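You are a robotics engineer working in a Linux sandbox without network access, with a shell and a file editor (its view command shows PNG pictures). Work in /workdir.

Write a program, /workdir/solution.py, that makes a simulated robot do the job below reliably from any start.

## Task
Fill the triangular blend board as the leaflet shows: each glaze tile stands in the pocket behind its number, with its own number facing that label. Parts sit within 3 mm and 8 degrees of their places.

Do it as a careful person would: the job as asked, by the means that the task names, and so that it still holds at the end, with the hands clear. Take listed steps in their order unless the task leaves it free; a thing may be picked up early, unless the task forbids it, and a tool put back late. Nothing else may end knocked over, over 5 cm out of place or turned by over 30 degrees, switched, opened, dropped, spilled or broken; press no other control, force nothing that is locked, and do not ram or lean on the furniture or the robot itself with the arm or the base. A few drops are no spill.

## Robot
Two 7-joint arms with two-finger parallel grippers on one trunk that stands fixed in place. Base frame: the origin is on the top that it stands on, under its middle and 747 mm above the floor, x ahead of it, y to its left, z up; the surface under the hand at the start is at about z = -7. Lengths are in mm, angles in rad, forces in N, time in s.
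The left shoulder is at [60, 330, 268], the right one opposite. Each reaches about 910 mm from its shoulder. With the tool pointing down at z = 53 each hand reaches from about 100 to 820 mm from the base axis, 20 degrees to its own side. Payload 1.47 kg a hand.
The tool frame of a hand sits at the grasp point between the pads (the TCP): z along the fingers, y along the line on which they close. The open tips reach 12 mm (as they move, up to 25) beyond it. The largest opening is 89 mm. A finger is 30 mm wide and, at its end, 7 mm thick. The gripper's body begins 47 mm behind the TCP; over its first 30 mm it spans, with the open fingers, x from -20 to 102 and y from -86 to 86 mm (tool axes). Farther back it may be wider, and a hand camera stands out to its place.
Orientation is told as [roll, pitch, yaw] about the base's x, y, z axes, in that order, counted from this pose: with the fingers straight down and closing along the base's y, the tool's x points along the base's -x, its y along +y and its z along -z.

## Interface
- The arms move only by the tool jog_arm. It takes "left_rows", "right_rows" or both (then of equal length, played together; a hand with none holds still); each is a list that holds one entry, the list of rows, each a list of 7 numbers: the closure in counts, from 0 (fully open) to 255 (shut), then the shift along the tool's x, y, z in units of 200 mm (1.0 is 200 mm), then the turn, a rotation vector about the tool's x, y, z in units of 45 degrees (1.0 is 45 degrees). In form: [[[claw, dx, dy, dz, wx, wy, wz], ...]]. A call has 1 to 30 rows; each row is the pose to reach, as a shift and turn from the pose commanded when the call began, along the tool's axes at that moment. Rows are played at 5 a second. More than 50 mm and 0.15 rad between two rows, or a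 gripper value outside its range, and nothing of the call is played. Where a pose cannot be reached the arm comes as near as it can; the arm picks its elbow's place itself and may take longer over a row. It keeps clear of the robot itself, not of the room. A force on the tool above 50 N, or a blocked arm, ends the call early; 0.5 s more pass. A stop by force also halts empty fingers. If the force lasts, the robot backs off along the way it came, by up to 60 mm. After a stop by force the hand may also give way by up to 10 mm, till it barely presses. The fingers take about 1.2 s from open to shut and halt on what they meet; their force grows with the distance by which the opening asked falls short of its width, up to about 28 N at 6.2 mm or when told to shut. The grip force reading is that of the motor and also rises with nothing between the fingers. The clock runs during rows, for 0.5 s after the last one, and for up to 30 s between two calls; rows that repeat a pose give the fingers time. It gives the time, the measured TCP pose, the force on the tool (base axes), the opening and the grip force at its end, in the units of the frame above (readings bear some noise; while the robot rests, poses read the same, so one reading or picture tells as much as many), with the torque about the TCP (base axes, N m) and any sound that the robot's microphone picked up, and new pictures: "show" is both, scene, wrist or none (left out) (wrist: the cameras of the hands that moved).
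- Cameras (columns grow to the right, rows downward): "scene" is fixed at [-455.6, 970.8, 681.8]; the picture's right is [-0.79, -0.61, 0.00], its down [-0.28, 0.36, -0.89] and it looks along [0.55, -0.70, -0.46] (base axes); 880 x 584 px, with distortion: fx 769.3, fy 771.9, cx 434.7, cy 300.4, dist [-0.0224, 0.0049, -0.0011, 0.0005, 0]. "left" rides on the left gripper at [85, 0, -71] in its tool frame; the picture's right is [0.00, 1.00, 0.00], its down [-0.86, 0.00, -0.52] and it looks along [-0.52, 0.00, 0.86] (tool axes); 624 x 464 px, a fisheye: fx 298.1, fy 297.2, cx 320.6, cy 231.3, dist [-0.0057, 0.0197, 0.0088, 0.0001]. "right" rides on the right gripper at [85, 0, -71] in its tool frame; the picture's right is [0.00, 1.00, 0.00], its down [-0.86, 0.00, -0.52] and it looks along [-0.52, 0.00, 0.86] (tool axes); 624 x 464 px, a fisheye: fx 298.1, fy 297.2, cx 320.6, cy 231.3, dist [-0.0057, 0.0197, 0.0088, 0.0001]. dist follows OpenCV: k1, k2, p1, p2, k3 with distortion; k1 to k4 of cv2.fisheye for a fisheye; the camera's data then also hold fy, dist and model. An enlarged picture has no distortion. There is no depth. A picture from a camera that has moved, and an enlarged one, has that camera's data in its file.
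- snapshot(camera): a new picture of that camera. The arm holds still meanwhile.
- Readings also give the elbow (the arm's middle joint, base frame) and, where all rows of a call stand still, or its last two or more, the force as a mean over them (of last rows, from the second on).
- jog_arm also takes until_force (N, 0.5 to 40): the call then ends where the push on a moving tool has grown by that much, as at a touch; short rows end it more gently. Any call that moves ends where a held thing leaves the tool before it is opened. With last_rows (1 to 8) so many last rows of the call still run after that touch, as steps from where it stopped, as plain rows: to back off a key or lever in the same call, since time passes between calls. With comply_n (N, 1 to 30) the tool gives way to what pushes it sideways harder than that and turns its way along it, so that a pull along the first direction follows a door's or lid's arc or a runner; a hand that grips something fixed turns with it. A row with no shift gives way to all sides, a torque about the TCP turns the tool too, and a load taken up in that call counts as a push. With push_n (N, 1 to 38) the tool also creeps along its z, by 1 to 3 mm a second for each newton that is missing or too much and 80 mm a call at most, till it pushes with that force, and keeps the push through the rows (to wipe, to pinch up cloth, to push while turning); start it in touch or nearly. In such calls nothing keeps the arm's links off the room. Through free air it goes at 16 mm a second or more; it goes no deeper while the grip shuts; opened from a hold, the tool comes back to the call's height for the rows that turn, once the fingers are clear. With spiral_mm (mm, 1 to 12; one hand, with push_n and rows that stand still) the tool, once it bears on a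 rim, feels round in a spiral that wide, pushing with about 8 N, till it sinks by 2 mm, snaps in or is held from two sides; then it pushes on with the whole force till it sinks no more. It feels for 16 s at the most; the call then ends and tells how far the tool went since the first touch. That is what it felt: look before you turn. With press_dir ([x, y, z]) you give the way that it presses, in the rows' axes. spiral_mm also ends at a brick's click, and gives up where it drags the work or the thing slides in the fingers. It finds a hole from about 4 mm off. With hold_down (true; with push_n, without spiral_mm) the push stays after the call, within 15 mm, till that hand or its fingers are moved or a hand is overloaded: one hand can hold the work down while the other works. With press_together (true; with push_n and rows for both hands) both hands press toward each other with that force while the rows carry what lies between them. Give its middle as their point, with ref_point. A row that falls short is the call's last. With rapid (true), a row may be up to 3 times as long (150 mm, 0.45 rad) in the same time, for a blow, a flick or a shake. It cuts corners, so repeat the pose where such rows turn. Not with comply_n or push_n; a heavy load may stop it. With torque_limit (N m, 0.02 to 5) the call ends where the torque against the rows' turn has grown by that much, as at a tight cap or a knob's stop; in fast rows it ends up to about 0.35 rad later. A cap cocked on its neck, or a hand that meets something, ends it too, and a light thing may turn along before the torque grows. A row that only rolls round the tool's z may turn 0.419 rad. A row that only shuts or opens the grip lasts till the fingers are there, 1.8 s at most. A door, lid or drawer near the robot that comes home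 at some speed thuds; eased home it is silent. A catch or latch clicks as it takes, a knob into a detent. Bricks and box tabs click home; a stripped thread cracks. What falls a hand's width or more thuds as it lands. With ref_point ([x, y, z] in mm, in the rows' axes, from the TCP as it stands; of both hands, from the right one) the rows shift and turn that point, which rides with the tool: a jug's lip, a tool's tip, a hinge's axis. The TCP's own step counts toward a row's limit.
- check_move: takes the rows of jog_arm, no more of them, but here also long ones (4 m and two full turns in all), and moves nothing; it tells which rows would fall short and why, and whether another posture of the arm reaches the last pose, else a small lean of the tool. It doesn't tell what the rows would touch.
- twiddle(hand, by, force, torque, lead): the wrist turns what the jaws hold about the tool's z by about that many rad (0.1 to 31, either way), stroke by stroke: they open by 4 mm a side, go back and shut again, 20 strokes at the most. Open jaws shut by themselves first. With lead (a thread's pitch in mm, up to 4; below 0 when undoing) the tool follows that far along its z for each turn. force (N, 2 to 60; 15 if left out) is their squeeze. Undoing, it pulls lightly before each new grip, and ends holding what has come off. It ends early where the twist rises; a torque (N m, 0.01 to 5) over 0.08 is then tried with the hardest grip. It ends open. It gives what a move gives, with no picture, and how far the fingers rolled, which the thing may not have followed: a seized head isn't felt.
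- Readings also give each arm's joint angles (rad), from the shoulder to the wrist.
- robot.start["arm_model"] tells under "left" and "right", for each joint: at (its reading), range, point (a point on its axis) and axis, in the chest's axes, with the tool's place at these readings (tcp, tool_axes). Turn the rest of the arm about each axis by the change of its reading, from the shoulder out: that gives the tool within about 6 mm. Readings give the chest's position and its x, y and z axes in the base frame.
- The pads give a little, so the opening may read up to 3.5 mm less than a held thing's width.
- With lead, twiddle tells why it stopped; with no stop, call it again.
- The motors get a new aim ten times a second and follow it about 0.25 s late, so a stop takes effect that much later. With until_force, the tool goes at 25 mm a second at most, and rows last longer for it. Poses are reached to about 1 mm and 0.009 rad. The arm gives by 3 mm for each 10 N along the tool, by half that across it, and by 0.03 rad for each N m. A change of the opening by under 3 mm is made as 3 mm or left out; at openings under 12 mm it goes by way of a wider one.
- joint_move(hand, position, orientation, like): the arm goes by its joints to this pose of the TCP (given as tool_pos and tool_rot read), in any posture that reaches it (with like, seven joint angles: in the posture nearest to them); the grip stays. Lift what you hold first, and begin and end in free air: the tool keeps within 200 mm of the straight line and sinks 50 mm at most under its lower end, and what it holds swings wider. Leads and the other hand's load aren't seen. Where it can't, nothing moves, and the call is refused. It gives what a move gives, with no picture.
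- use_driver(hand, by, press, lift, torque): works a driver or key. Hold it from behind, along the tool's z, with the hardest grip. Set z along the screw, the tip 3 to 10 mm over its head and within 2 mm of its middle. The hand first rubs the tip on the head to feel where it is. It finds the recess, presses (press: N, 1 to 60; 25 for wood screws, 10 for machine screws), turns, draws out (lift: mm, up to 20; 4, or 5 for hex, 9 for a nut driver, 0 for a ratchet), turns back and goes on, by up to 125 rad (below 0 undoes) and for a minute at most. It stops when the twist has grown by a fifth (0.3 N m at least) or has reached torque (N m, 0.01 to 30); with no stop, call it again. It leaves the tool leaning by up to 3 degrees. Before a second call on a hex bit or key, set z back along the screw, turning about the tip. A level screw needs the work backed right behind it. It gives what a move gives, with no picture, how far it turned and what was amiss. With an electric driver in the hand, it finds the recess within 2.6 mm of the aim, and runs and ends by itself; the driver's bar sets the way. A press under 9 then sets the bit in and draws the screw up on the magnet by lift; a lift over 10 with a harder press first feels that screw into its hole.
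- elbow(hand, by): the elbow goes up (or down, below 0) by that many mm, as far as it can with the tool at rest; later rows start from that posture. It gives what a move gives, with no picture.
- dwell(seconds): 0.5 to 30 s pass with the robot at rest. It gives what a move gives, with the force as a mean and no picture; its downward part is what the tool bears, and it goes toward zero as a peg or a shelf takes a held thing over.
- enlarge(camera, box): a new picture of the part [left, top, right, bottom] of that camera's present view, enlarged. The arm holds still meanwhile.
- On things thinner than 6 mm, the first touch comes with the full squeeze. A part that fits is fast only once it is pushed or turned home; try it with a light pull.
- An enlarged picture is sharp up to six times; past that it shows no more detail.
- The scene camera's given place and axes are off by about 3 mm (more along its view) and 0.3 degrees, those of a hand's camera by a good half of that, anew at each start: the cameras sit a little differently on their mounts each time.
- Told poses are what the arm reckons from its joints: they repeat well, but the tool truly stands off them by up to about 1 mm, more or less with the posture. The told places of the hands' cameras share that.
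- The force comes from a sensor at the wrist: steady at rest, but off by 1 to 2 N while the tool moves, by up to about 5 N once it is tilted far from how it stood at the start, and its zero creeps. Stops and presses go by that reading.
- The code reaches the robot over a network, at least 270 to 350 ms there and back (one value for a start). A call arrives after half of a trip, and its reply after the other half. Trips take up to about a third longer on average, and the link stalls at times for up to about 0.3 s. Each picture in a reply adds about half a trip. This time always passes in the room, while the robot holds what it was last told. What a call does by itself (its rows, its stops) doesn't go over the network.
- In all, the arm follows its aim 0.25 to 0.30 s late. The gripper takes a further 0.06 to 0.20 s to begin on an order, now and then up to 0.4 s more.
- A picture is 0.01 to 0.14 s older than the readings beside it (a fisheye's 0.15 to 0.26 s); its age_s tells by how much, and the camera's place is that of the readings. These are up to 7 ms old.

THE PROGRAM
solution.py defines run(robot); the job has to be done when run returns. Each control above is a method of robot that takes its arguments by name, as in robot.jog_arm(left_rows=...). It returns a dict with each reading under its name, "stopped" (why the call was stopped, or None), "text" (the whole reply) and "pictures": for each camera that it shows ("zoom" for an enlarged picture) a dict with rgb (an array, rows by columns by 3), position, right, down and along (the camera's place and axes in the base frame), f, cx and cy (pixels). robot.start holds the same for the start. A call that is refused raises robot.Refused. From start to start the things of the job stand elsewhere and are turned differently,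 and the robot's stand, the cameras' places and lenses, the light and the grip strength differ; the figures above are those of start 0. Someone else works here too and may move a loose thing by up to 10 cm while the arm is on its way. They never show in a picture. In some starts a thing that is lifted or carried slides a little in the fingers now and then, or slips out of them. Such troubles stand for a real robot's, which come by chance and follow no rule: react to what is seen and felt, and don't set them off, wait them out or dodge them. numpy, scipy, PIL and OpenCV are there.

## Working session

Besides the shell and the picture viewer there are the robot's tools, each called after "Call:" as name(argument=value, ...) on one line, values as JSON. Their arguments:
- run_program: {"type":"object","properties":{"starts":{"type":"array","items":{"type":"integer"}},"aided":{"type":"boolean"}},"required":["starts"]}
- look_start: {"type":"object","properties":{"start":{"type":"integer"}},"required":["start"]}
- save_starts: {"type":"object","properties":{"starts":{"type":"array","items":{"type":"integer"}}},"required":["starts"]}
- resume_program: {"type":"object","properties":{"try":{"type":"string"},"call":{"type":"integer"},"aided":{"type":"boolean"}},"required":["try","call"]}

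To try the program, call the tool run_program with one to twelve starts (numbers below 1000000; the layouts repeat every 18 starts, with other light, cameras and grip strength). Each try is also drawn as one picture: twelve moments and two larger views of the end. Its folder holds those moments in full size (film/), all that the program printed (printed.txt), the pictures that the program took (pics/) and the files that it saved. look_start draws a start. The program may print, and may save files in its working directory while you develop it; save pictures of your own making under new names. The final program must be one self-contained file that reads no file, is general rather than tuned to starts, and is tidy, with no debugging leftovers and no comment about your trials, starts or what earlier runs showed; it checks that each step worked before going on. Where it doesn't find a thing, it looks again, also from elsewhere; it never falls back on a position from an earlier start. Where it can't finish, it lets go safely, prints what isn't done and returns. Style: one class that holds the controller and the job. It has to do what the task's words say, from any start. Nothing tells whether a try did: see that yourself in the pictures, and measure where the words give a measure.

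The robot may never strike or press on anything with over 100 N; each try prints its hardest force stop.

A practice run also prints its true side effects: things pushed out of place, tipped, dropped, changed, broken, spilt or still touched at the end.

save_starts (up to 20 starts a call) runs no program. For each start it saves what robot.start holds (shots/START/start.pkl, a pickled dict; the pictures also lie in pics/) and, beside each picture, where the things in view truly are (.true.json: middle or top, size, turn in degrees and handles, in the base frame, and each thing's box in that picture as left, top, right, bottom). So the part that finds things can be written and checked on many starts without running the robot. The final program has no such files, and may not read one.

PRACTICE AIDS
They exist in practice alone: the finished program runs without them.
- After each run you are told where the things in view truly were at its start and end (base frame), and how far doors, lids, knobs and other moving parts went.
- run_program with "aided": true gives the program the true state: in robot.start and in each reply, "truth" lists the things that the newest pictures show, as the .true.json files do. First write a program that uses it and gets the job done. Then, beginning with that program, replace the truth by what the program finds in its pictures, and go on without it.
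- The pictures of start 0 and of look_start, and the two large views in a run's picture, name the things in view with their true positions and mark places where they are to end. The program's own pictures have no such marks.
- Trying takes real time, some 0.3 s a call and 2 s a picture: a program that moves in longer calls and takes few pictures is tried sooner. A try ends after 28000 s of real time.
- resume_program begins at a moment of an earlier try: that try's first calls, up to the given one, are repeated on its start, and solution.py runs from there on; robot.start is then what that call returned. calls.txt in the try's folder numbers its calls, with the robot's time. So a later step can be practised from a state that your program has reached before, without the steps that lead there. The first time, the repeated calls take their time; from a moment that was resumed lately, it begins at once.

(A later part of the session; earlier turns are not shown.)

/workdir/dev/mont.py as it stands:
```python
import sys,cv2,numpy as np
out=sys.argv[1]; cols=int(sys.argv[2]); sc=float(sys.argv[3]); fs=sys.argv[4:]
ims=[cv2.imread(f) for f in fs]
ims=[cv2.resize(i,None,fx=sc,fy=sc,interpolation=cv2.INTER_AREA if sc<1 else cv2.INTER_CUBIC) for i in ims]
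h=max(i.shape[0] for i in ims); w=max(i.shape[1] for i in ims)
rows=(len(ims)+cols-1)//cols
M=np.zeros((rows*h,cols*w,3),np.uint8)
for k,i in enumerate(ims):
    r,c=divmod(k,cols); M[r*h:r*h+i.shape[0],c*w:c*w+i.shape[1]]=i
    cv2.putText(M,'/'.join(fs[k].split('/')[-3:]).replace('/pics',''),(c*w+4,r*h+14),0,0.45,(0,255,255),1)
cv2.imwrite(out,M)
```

```bash
cd /workdir && ls runs/003_start0 runs/003_start0/pics; cat runs/003_start0/calls.txt; cat runs/003_start0/pics/*zoom*.json | head -5; P=runs/003_start0/pics; python3 dev/mont.py dev/m1.png 2 1.3 $(ls $P/*zoom*.png | head -4)
```

```text
runs/003_start0:
calls.txt
film
film.png
pics
printed.txt
solution.py

runs/003_start0/pics:
000_left.json
000_left.png
000_right.json
000_right.png
000_scene.json
000_scene.png
001_right.json
001_right.png
002_zoom.json
002_zoom.png
003_zoom.json
003_zoom.png
004_zoom.json
004_zoom.png
005_zoom.json
005_zoom.png
006_right.json
006_right.png
008_zoom.json
008_zoom.png
009_right.json
009_right.png
010_zoom.json
010_zoom.png
011_right.json
011_right.png
013_zoom.json
013_zoom.png
1 1.5 s jog_arm
2 2.1 s enlarge
3 2.7 s enlarge
4 3.2 s enlarge
5 3.8 s enlarge
6 6.5 s jog_arm
7 7.0 s enlarge
8 9.3 s jog_arm
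9 9.9 s enlarge
10 12.9 s jog_arm
11 13.5 s enlarge
{"position": [332.4, 29.6, 272.9], "right": [-0.004, 1.0, -0.0022], "down": [0.5054, 0.004, 0.8629], "along": [0.8629, 0.0023, -0.5054], "f": 577.4, "cx": 603.2, "cy": 548.0, "age_s": 0.19}{"position": [332.4, 29.6, 272.9], "right": [-0.0039, 1.0, -0.0022], "down": [0.5055, 0.0039, 0.8628], "along": [0.8628, 0.0023, -0.5055], "f": 579.5, "cx": 23.2, "cy": 548.4, "age_s": 0.193}{"position": [332.4, 29.6, 272.9], "right": [-0.0039, 1.0, -0.0023], "down": [0.5056, 0.004, 0.8628], "along": [0.8628, 0.0022, -0.5056], "f": 615.0, "cx": 603.2, "cy": 188.1, "age_s": 0.196}{"position": [332.4, 29.6, 272.9], "right": [-0.0038, 1.0, -0.0022], "down": [0.5056, 0.004, 0.8628], "along": [0.8628, 0.0022, -0.5056], "f": 616.9, "cx": 23.2, "cy": 187.9, "age_s": 0.189}{"position": [349.9, 48.9, 297.4], "right": [0.0025, 1.0, 0.0043], "down": [0.9886, -0.0032, 0.1508], "along": [0.1509, 0.0039, -0.9886], "f": 813.5, "cx": 313.8, "cy": 550.6, "age_s": 0.193}{"position": [274.9, -156.8, 183.2], "right": [0.003, 1.0, -0.0048], "down": [0.8561, -0.0001, 0.5168], "along": [0.5168, -0.0058, -0.8561], "f": 1272.0, "cx": 314.7, "cy": 271.8, "age_s": 0.208}{"position": [367.4, -235.1, 162.0], "right": [-0.9336, 0.3582, -0.0015], "down": [0.3071, 0.8027, 0.5112], "along": [0.1843, 0.4769, -0.8595], "f": 1272.0, "cx": 314.7, "cy": 271.8, "age_s": 0.185}
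```

View /workdir/runs/003_start0/film.png

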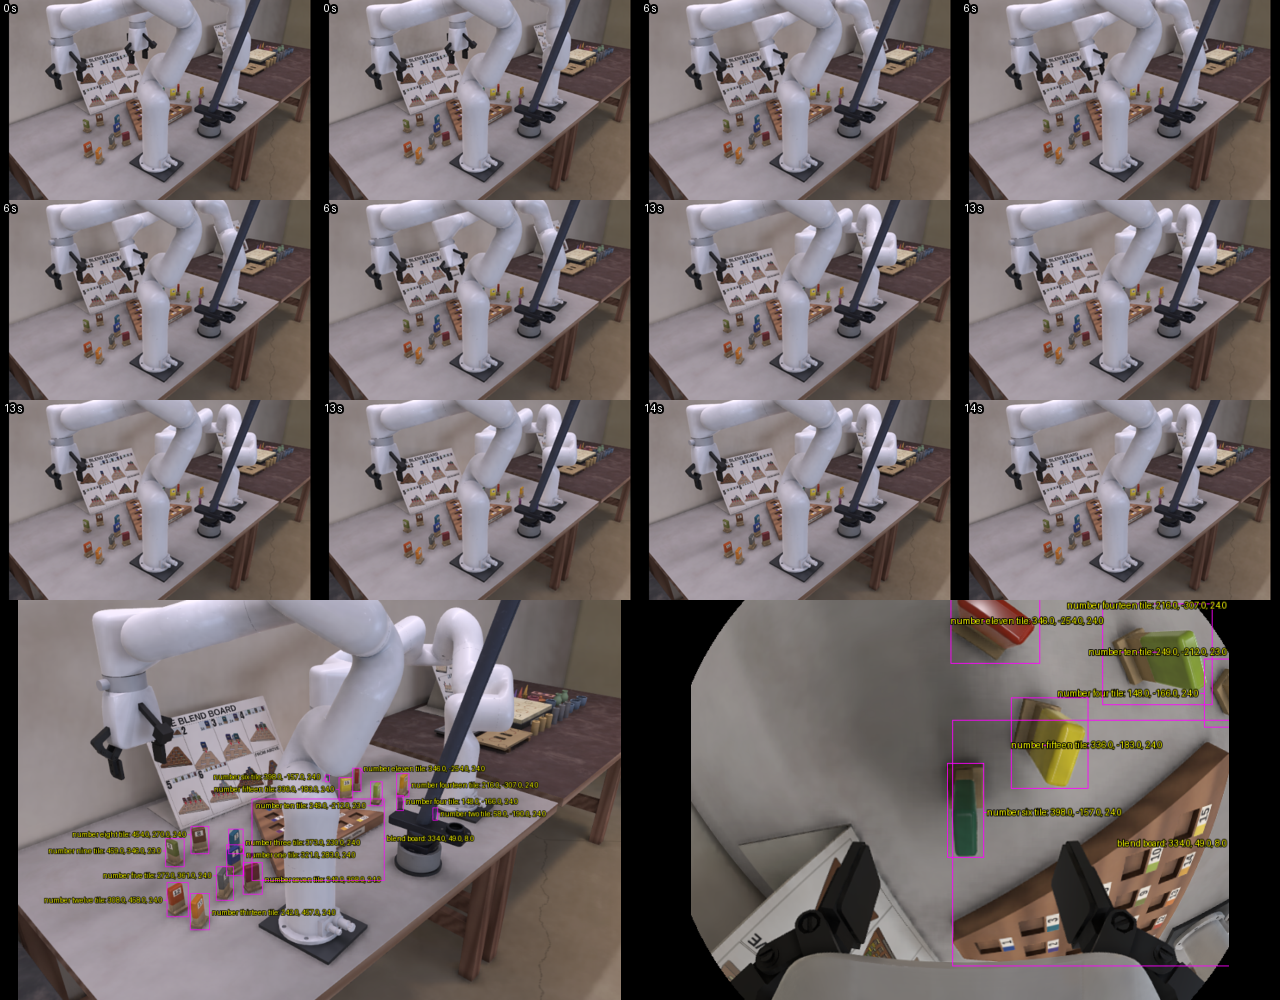

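```bash
cd /workdir && python3 - <<'E'
import cv2,numpy as np
P='runs/003_start0/pics/'
r=lambda n: cv2.rotate(cv2.imread(P+n),cv2.ROTATE_180)
a=np.vstack([np.hstack([r('005_zoom.png'),r('004_zoom.png')]),np.hstack([r('003_zoom.png'),r('002_zoom.png')])])
cv2.imwrite('dev/m1.png',cv2.resize(a,None,fx=1.3,fy=1.3,interpolation=cv2.INTER_CUBIC))
f=lambda n: cv2.copyMakeBorder(r(n),0,624-r(n).shape[0],0,0,cv2.BORDER_CONSTANT)
a=np.vstack([np.hstack([f('006_right.png'),f('008_zoom.png'),f('009_right.png')]),np.hstack([f('010_zoom.png'),f('011_right.png'),f('013_zoom.png')])])
cv2.imwrite('dev/m2.png',a)
E
```

```text
(no output)
```

View /workdir/dev/m1.png

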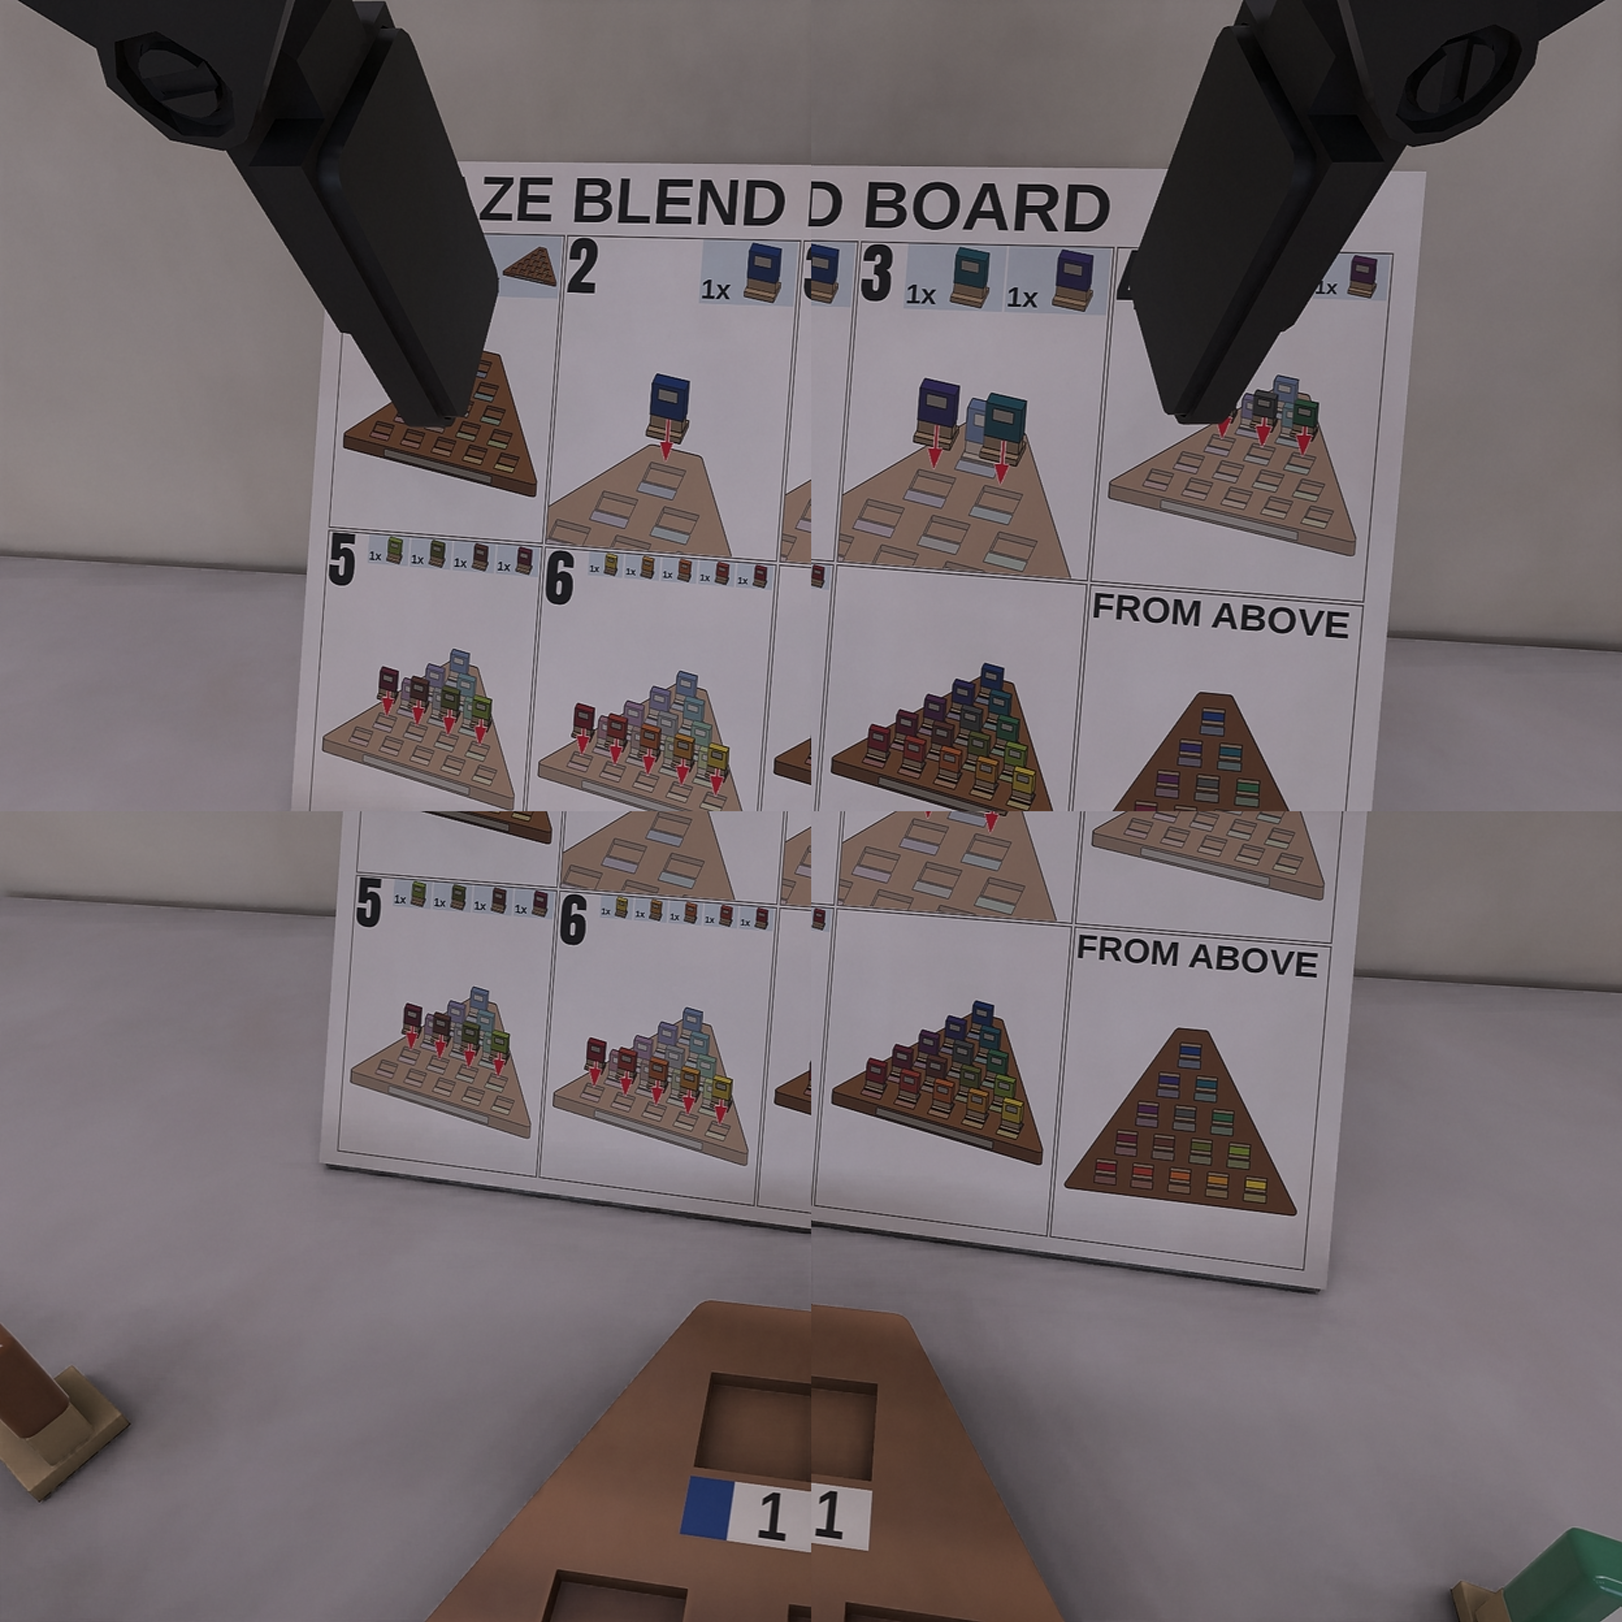

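View /workdir/dev/m2.png

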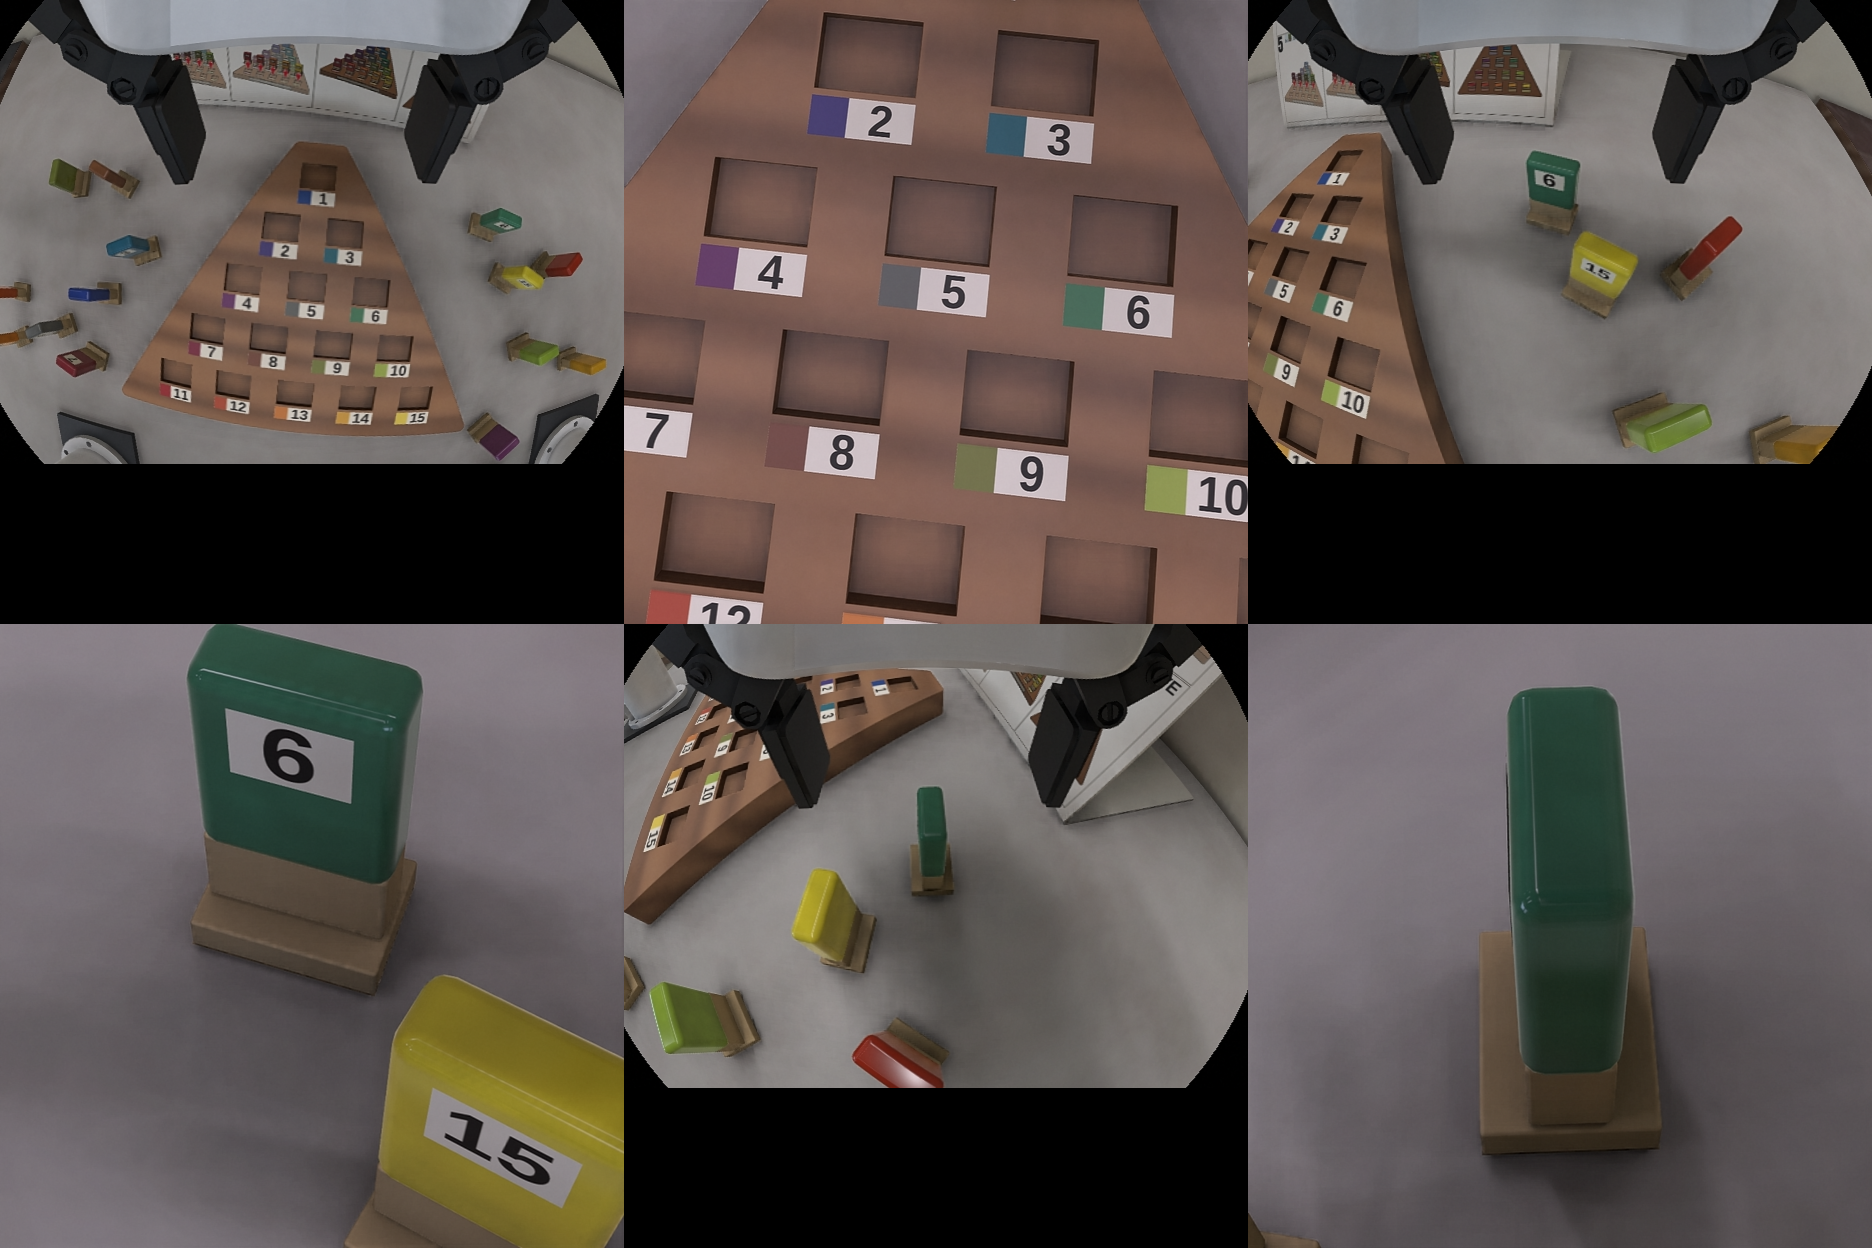

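```bash
cd /workdir && cat > dev/kin.py <<'E'
import numpy as np,pickle
from scipy.spatial.transform import Rotation as Rot
st=pickle.load(open('/workdir/shots/0/start.pkl','rb'))
def fk(m,q):
    R=np.eye(3);t=np.zeros(3);P=[];A=[]
    for p,a,q0,qi in zip(m['point'],m['axis'],m['at'],q):
        p=np.array(p);a=np.array(a)/np.linalg.norm(a)
        P.append(R@p+t);A.append(R@a)
        Ri=Rot.from_rotvec(a*(qi-q0)).as_matrix()
        t=t+R@(p-Ri@p);R=R@Ri
    return R@np.array(m['tcp'])+t,R@np.array(m['tool_axes']).T,np.array(P),np.array(A)
if __name__=='__main__':
    np.set_printoptions(precision=2,suppress=True)
    for s in (0,13):
      st=pickle.load(open(f'/workdir/shots/{s}/start.pkl','rb'))
      for h in('left','right'):
        print(h,*fk(st['arm_model'][h],np.zeros(7)),sep='\n')
    for s in range(18):
      st=pickle.load(open(f'/workdir/shots/{s}/start.pkl','rb'))
      print(s,st['left_joint angles'],st['right_joint angles'],{c:(p['f'],p['cx'],p['cy']) for c,p in st['pictures'].items() if c!='scene'})
E
python3 dev/kin.py
cat > solution.py <<'E'
import numpy as np, pickle
from scipy.spatial.transform import Rotation as Rot
R0=np.diag([-1.,1,-1])
def pose(r,h): return np.array(r[h+'_tool_pos']), Rot.from_euler('xyz',r[h+'_tool_rot']).as_matrix()@R0
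def run(robot):
    st={'r':robot.start}
    def Rt(yaw,pitch=0): return (Rot.from_euler('z',yaw)*Rot.from_euler('y',pitch)).as_matrix()@R0
    def rows(h,poses,claw=0):
        p0,Ra=pose(st['r'],h)
        return [[[float(x) for x in [claw,*(Ra.T@(np.array(p)-p0)/200),*(Rot.from_matrix(Ra.T@R).as_rotvec()/(np.pi/4))]] for p,R in poses]]
    def check(h,poses):
        try:
            r=robot.check_move(**{h+'_rows':rows(h,poses)})
            print('CHECK',[p for p,_ in poses],{k:v for k,v in r.items() if k not in('pictures',)})
        except robot.Refused as e: print('refused',e)
    def jm(h,p,R,like=None):
        try:
            kw=dict(like=like) if like else {}
            st['r']=robot.joint_move(hand=h,position=[float(x) for x in p],orientation=[float(x) for x in Rot.from_matrix(R@R0).as_euler('xyz')],**kw)
            print('JM',p,[l for l in st['r']['text'].split('\n') if not l.startswith('left' if h=='right' else 'right')], list(st['r'].keys()))
        except robot.Refused as e: print('refused',p,e)
    check('right',[([300,-100,150],Rt(0))])
    check('right',[([300,-100,150],Rt(0)),([200,0,150],Rt(0)),([120,0,150],Rt(0)),([60,0,150],Rt(0)),([0,0,150],Rt(0))])
    check('right',[([300,-100,300],Rt(0)),([200,0,300],Rt(0)),([120,0,300],Rt(0)),([60,0,300],Rt(0)),([0,0,300],Rt(0))])
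    check('right',[([400,-330,50],Rt(-1.5)),([300,-330,50],Rt(-1.5)),([260,-330,50],Rt(-1.5)),([230,-330,50],Rt(-1.5)),([200,-330,50],Rt(-1.5)),([170,-330,50],Rt(-1.5))])
    check('right',[([400,400,250],Rt(0))])
    check('right',[([400,0,250],Rt(1.5)),([400,0,250],Rt(3))])
    jm('right',[400,-100,200],Rt(1.57),[0.6,0,0,1.5,0,1.5,2.2])
    jm('right',[400,-100,200],Rt(-1.57),[0.6,0,0,1.5,0,1.5,-1])
    jm('right',[200,-330,50],Rt(-1.57),[0,0,0,2.8,0,0.5,-1.5])
    jm('right',[300,-330,200],Rt(-1.57),[0,0,0,2.8,0,0.5,-1.5])
    for c in (0,60,100,140,180,220,255):
        r=robot.jog_arm(right_rows=[[[c,0,0,0,0,0,0]]],show='wrist'); print(c,r['time'],r['right_gripper_width'],r['right_gripper_force'])
    robot.snapshot(camera='scene')
E
```

```text
left
[-41.21 330.11 882.31]
[[-1.  0. -0.]
 [-0. -1.  0.]
 [-0.  0.  1.]]
[[ 60.   330.     0.  ]
 [ 60.   330.     0.  ]
 [ 59.98 329.98 293.  ]
 [112.49 330.03 293.01]
 [ 34.94 330.04 635.47]
 [ 34.94 330.04 635.47]
 [-41.12 330.06 732.51]]
[[ 0.  0. -1.]
 [-0.  1.  0.]
 [ 0. -0. -1.]
 [ 0.  1. -0.]
 [ 0. -0. -1.]
 [ 0.  1. -0.]
 [ 0. -0. -1.]]
right
[ -41.07 -330.1   882.27]
[[-1. -0. -0.]
 [ 0. -1. -0.]
 [-0. -0.  1.]]
[[  60.   -330.      0.  ]
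 [  60.   -330.      0.  ]
 [  59.99 -330.03  292.99]
 [ 112.53 -330.03  292.99]
 [  35.01 -330.01  635.46]
 [  35.01 -330.01  635.46]
 [ -41.03 -330.05  732.47]]
[[ 0.  0.  1.]
 [-0.  1.  0.]
 [ 0.  0.  1.]
 [-0.  1.  0.]
 [-0. -0.  1.]
 [ 0.  1.  0.]
 [-0. -0.  1.]]
left
[-41.1  330.02 882.42]
[[-1.  0. -0.]
 [-0. -1.  0.]
 [-0.  0.  1.]]
[[ 60.   330.     0.  ]
 [ 60.   330.     0.  ]
 [ 59.98 330.   293.08]
 [112.42 330.03 293.07]
 [ 34.97 330.04 635.61]
 [ 34.97 330.04 635.61]
 [-41.06 330.01 732.62]]
[[ 0.  0. -1.]
 [-0.  1.  0.]
 [ 0. -0. -1.]
 [-0.  1. -0.]
 [ 0. -0. -1.]
 [-0.  1. -0.]
 [ 0. -0. -1.]]
right
[ -41.02 -329.91  882.37]
[[-1.  0. -0.]
 [-0. -1.  0.]
 [-0.  0.  1.]]
[[  60.   -330.      0.  ]
 [  60.   -330.      0.  ]
 [  60.01 -330.01  293.01]
 [ 112.47 -329.98  293.02]
 [  34.92 -330.01  635.6 ]
 [  34.92 -330.01  635.6 ]
 [ -41.03 -329.97  732.57]]
[[ 0.  0.  1.]
 [-0.  1.  0.]
 [ 0.  0.  1.]
 [-0.  1. -0.]
 [-0.  0.  1.]
 [-0.  1. -0.]
 [-0.  0.  1.]]
0 [-0.923, -0.496, 0.513, 2.271, 0.243, 1.319, 2.62] [0.742, 0.063, 0.108, 1.801, -0.007, 1.276, -2.29] {'right': (298.1, 320.6, 231.3), 'left': (298.1, 320.6, 231.3)}
1 [-1.033, -0.36, 0.405, 2.012, 0.141, 1.463, 2.471] [0.457, 0.157, 0.25, 1.752, -0.042, 1.237, -2.424] {'right': (298.1, 320.6, 231.3), 'left': (298.1, 320.6, 231.3)}
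2 [-0.637, -0.529, 0.374, 2.178, 0.185, 1.463, 2.813] [0.476, 0.045, 0.138, 1.892, -0.005, 1.204, -2.525] {'right': (298.1, 320.6, 231.3), 'left': (298.1, 320.6, 231.3)}
3 [-1.1, -0.339, 0.696, 2.135, 0.223, 1.276, 2.642] [0.443, 0.129, 0.248, 1.723, -0.033, 1.295, -2.443] {'right': (298.1, 320.6, 231.3), 'left': (298.1, 320.6, 231.3)}
4 [-1.016, -0.675, 0.333, 2.335, 0.206, 1.454, 2.365] [0.773, 0.103, 0.101, 1.564, -0.01, 1.475, -2.267] {'right': (298.1, 320.6, 231.3), 'left': (298.1, 320.6, 231.3)}
5 [-1.065, -0.295, 0.496, 2.103, 0.145, 1.3, 2.519] [0.583, 0.215, 0.171, 1.536, -0.037, 1.393, -2.384] {'right': (298.1, 320.6, 231.3), 'left': (298.1, 320.6, 231.3)}
6 [0.747, 0.094, 0.127, 1.71, -0.012, 1.337, -2.264] [-1.463, -0.246, -0.061, 2.232, -0.016, 1.154, 1.627] {'right': (298.1, 320.6, 231.3), 'left': (298.1, 320.6, 231.3)}
7 [-0.653, -0.525, 0.216, 2.159, 0.108, 1.499, 2.667] [0.785, 0.096, 0.089, 1.723, -0.009, 1.323, -2.265] {'right': (298.1, 320.6, 231.3), 'left': (298.1, 320.6, 231.3)}
8 [-1.304, -0.262, 0.047, 2.149, 0.014, 1.253, 1.88] [0.564, 0.209, 0.178, 1.695, -0.038, 1.239, -2.391] {'right': (298.1, 320.6, 231.3), 'left': (298.1, 320.6, 231.3)}
9 [-0.897, -0.387, 0.67, 2.251, 0.251, 1.21, 2.787] [0.644, -0.113, 0.087, 1.967, 0.01, 1.288, -2.414] {'right': (298.1, 320.6, 231.3), 'left': (298.1, 320.6, 231.3)}
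10 [-0.942, -0.675, 0.609, 2.325, 0.372, 1.407, 2.637] [0.255, 0.272, 0.387, 1.494, -0.103, 1.395, -2.494] {'right': (298.1, 320.6, 231.3), 'left': (298.1, 320.6, 231.3)}
11 [1.574, -0.939, -1.052, 2.168, -0.773, 1.569, -2.367] [0.682, -0.175, 0.012, 2.051, 0.002, 1.265, -2.449] {'right': (298.1, 320.6, 231.3), 'left': (298.1, 320.6, 231.3)}
12 [-0.941, -0.223, 0.503, 2.142, 0.115, 1.199, 2.651] [0.508, 0.108, 0.161, 1.578, -0.017, 1.457, -2.471] {'right': (298.1, 320.6, 231.3), 'left': (298.1, 320.6, 231.3)}
13 [0.272, 0.417, 0.424, 1.489, -0.176, 1.274, -2.426] [-1.532, -0.265, -0.017, 2.021, -0.005, 1.388, 1.595] {'right': (298.1, 320.6, 231.3), 'left': (298.1, 320.6, 231.3)}
14 [1.014, -0.438, -0.368, 2.168, -0.155, 1.389, -2.433] [1.152, -0.307, -0.637, 2.072, -0.187, 1.323, -2.559] {'right': (298.1, 320.6, 231.3), 'left': (298.1, 320.6, 231.3)}
15 [1.485, -0.808, -1.049, 2.183, -0.682, 1.466, -2.447] [1.162, -0.276, -0.665, 2.162, -0.182, 1.204, -2.559] {'right': (298.1, 320.6, 231.3), 'left': (298.1, 320.6, 231.3)}
16 [-1.503, -0.267, -0.04, 2.021, -0.01, 1.388, 1.6] [0.742, 0.337, 0.086, 1.421, -0.028, 1.386, -2.313] {'right': (298.1, 320.6, 231.3), 'left': (298.1, 320.6, 231.3)}
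17 [1.302, -0.417, -0.82, 2.272, -0.325, 1.182, -2.489] [0.48, -0.096, 0.033, 2.047, 0.003, 1.19, -2.632] {'right': (298.1, 320.6, 231.3), 'left': (298.1, 320.6, 231.3)}
```

Call:
run_program(starts=[9], aided=true)

```text
start 9: the program ran to its end; ended at 26 s after 18 calls; force stops 0; side effects: none; picture: runs/004_start9/film.png
truly, at the start (base frame, mm): number one tile middle [343.0, 280.0, 26.0], turned -99.0 degrees; number two tile middle [432.0, -308.0, 26.0], turned 176.0 degrees; number three tile middle [448.0, 261.0, 26.0], turned -84.0 degrees; number four tile middle [279.0, -175.0, 26.0], turned -104.0 degrees; number five tile middle [164.0, 366.0, 27.0], turned -72.0 degrees; number six tile middle [486.0, -109.0, 27.0], turned -84.0 degrees; number seven tile middle [119.0, 222.0, 26.0], turned -108.0 degrees; number eight tile middle [480.0, 325.0, 26.0], turned -52.0 degrees; number nine tile middle [241.0, 374.0, 26.0], turned -113.0 degrees; number ten tile middle [497.0, -232.0, 26.0], turned -122.0 degrees; number eleven tile middle [463.0, -162.0, 27.0], turned 168.0 degrees; number twelve tile middle [228.0, 423.0, 26.0], turned -83.0 degrees; number thirteen tile middle [245.0, 310.0, 26.0], turned -54.0 degrees; number fourteen tile middle [410.0, -198.0, 26.0], turned -99.0 degrees; number fifteen tile middle [378.0, -141.0, 27.0], turned -44.0 degrees; blend board middle [382.0, 68.0, 12.0], turned -84.0 degrees
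truly, at the end (base frame, mm): number one tile middle [343.0, 280.0, 26.0], turned -99.0 degrees; number two tile middle [432.0, -308.0, 26.0], turned 176.0 degrees; number three tile middle [448.0, 261.0, 26.0], turned -84.0 degrees; number four tile middle [279.0, -175.0, 26.0], turned -104.0 degrees; number five tile middle [164.0, 366.0, 27.0], turned -72.0 degrees; number six tile middle [486.0, -109.0, 27.0], turned -84.0 degrees; number seven tile middle [119.0, 222.0, 26.0], turned -108.0 degrees; number eight tile middle [480.0, 325.0, 26.0], turned -52.0 degrees; number nine tile middle [241.0, 374.0, 26.0], turned -113.0 degrees; number ten tile middle [497.0, -232.0, 26.0], turned -122.0 degrees; number eleven tile middle [463.0, -162.0, 27.0], turned 168.0 degrees; number twelve tile middle [228.0, 423.0, 26.0], turned -83.0 degrees; number thirteen tile middle [245.0, 310.0, 26.0], turned -54.0 degrees; number fourteen tile middle [410.0, -198.0, 26.0], turned -99.0 degrees; number fifteen tile middle [378.0, -141.0, 27.0], turned -44.0 degrees; leaflet middle [664.0, 128.0, 135.0], turned -89.0 degrees
3, -0.168, 0.154, 2.304, 0.033, 1.004, 2.138]', 'right_elbow: [58.9, -321.9, 566.0]', 'chest position: [0.1, 0.2, 267.9]', 'chest axes: [[1.0, 0.0, 0.0], [0.0, 1.0, 0.0], [0.0, 0.0, 1.0]]'] ['stopped', 'text', 'time', 'left_tool_pos', 'left_tool_rot', 'left_ft_force', 'left_wrist_torque', 'left_gripper_width', 'left_gripper_force', 'left_joint angles', 'left_elbow', 'right_tool_pos', 'right_tool_rot', 'right_ft_force', 'right_wrist_torque', 'right_gripper_width', 'right_gripper_force', 'right_joint angles', 'right_elbow', 'chest position', 'chest axes', 'truth', 'pictures']
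JM [400, -100, 200] ['time: 12.6', 'right_tool_pos: [399.9, -100.0, 199.7]', 'right_tool_rot: [0.004, -0.001, -1.571]', 'right_ft_force: [0.2, 0.0, 0.0]', 'right_wrist_torque: [-0.02, 0.03, 0.0]', 'right_gripper_width: 88.7', 'right_gripper_force: 0.0', 'right_joint angles: [0.634, -0.166, -0.035, 2.306, -0.01, 1.0, -0.967]', 'right_elbow: [64.0, -329.2, 566.0]', 'chest position: [0.1, 0.2, 267.9]', 'chest axes: [[1.0, 0.0, 0.0], [0.0, 1.0, 0.0], [0.0, 0.0, 1.0]]'] ['stopped', 'text', 'time', 'left_tool_pos', 'left_tool_rot', 'left_ft_force', 'left_wrist_torque', 'left_gripper_width', 'left_gripper_force', 'left_joint angles', 'left_elbow', 'right_tool_pos', 'right_tool_rot', 'right_ft_force', 'right_wrist_torque', 'right_gripper_width', 'right_gripper_force', 'right_joint angles', 'right_elbow', 'chest position', 'chest axes', 'truth', 'pictures']
refused [200, -330, 50] it found no way there; nothing moved
JM [300, -330, 200] ['time: 14.7', 'right_tool_pos: [300.1, -330.5, 199.8]', 'right_tool_rot: [0.002, 0.005, -1.573]', 'right_ft_force: [0.1, 0.2, 0.0]', 'right_wrist_torque: [-0.05, 0.02, -0.01]', 'right_gripper_width: 88.7', 'right_gripper_force: 0.1', 'right_joint angles: [0.023, -0.84, -0.026, 2.793, -0.016, 1.185, -1.559]', 'right_elbow: [-123.1, -335.0, 503.1]', 'chest position: [-0.0, 0.2, 267.9]', 'chest axes: [[1.0, -0.0002, 0.0], [0.0002, 1.0, 0.0], [0.0, 0.0, 1.0]]'] ['stopped', 'text', 'time', 'left_tool_pos', 'left_tool_rot', 'left_ft_force', 'left_wrist_torque', 'left_gripper_width', 'left_gripper_force', 'left_joint angles', 'left_elbow', 'right_tool_pos', 'right_tool_rot', 'right_ft_force', 'right_wrist_torque', 'right_gripper_width', 'right_gripper_force', 'right_joint angles', 'right_elbow', 'chest position', 'chest axes', 'truth', 'pictures']
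0 15.9 88.7 0.1
60 17.5 68.0 0.0
100 19.3 54.0 0.1
140 20.9 40.1 0.1
180 22.6 26.0 0.1
220 24.1 12.0 0.1
255 25.6 0.0 17.0
```

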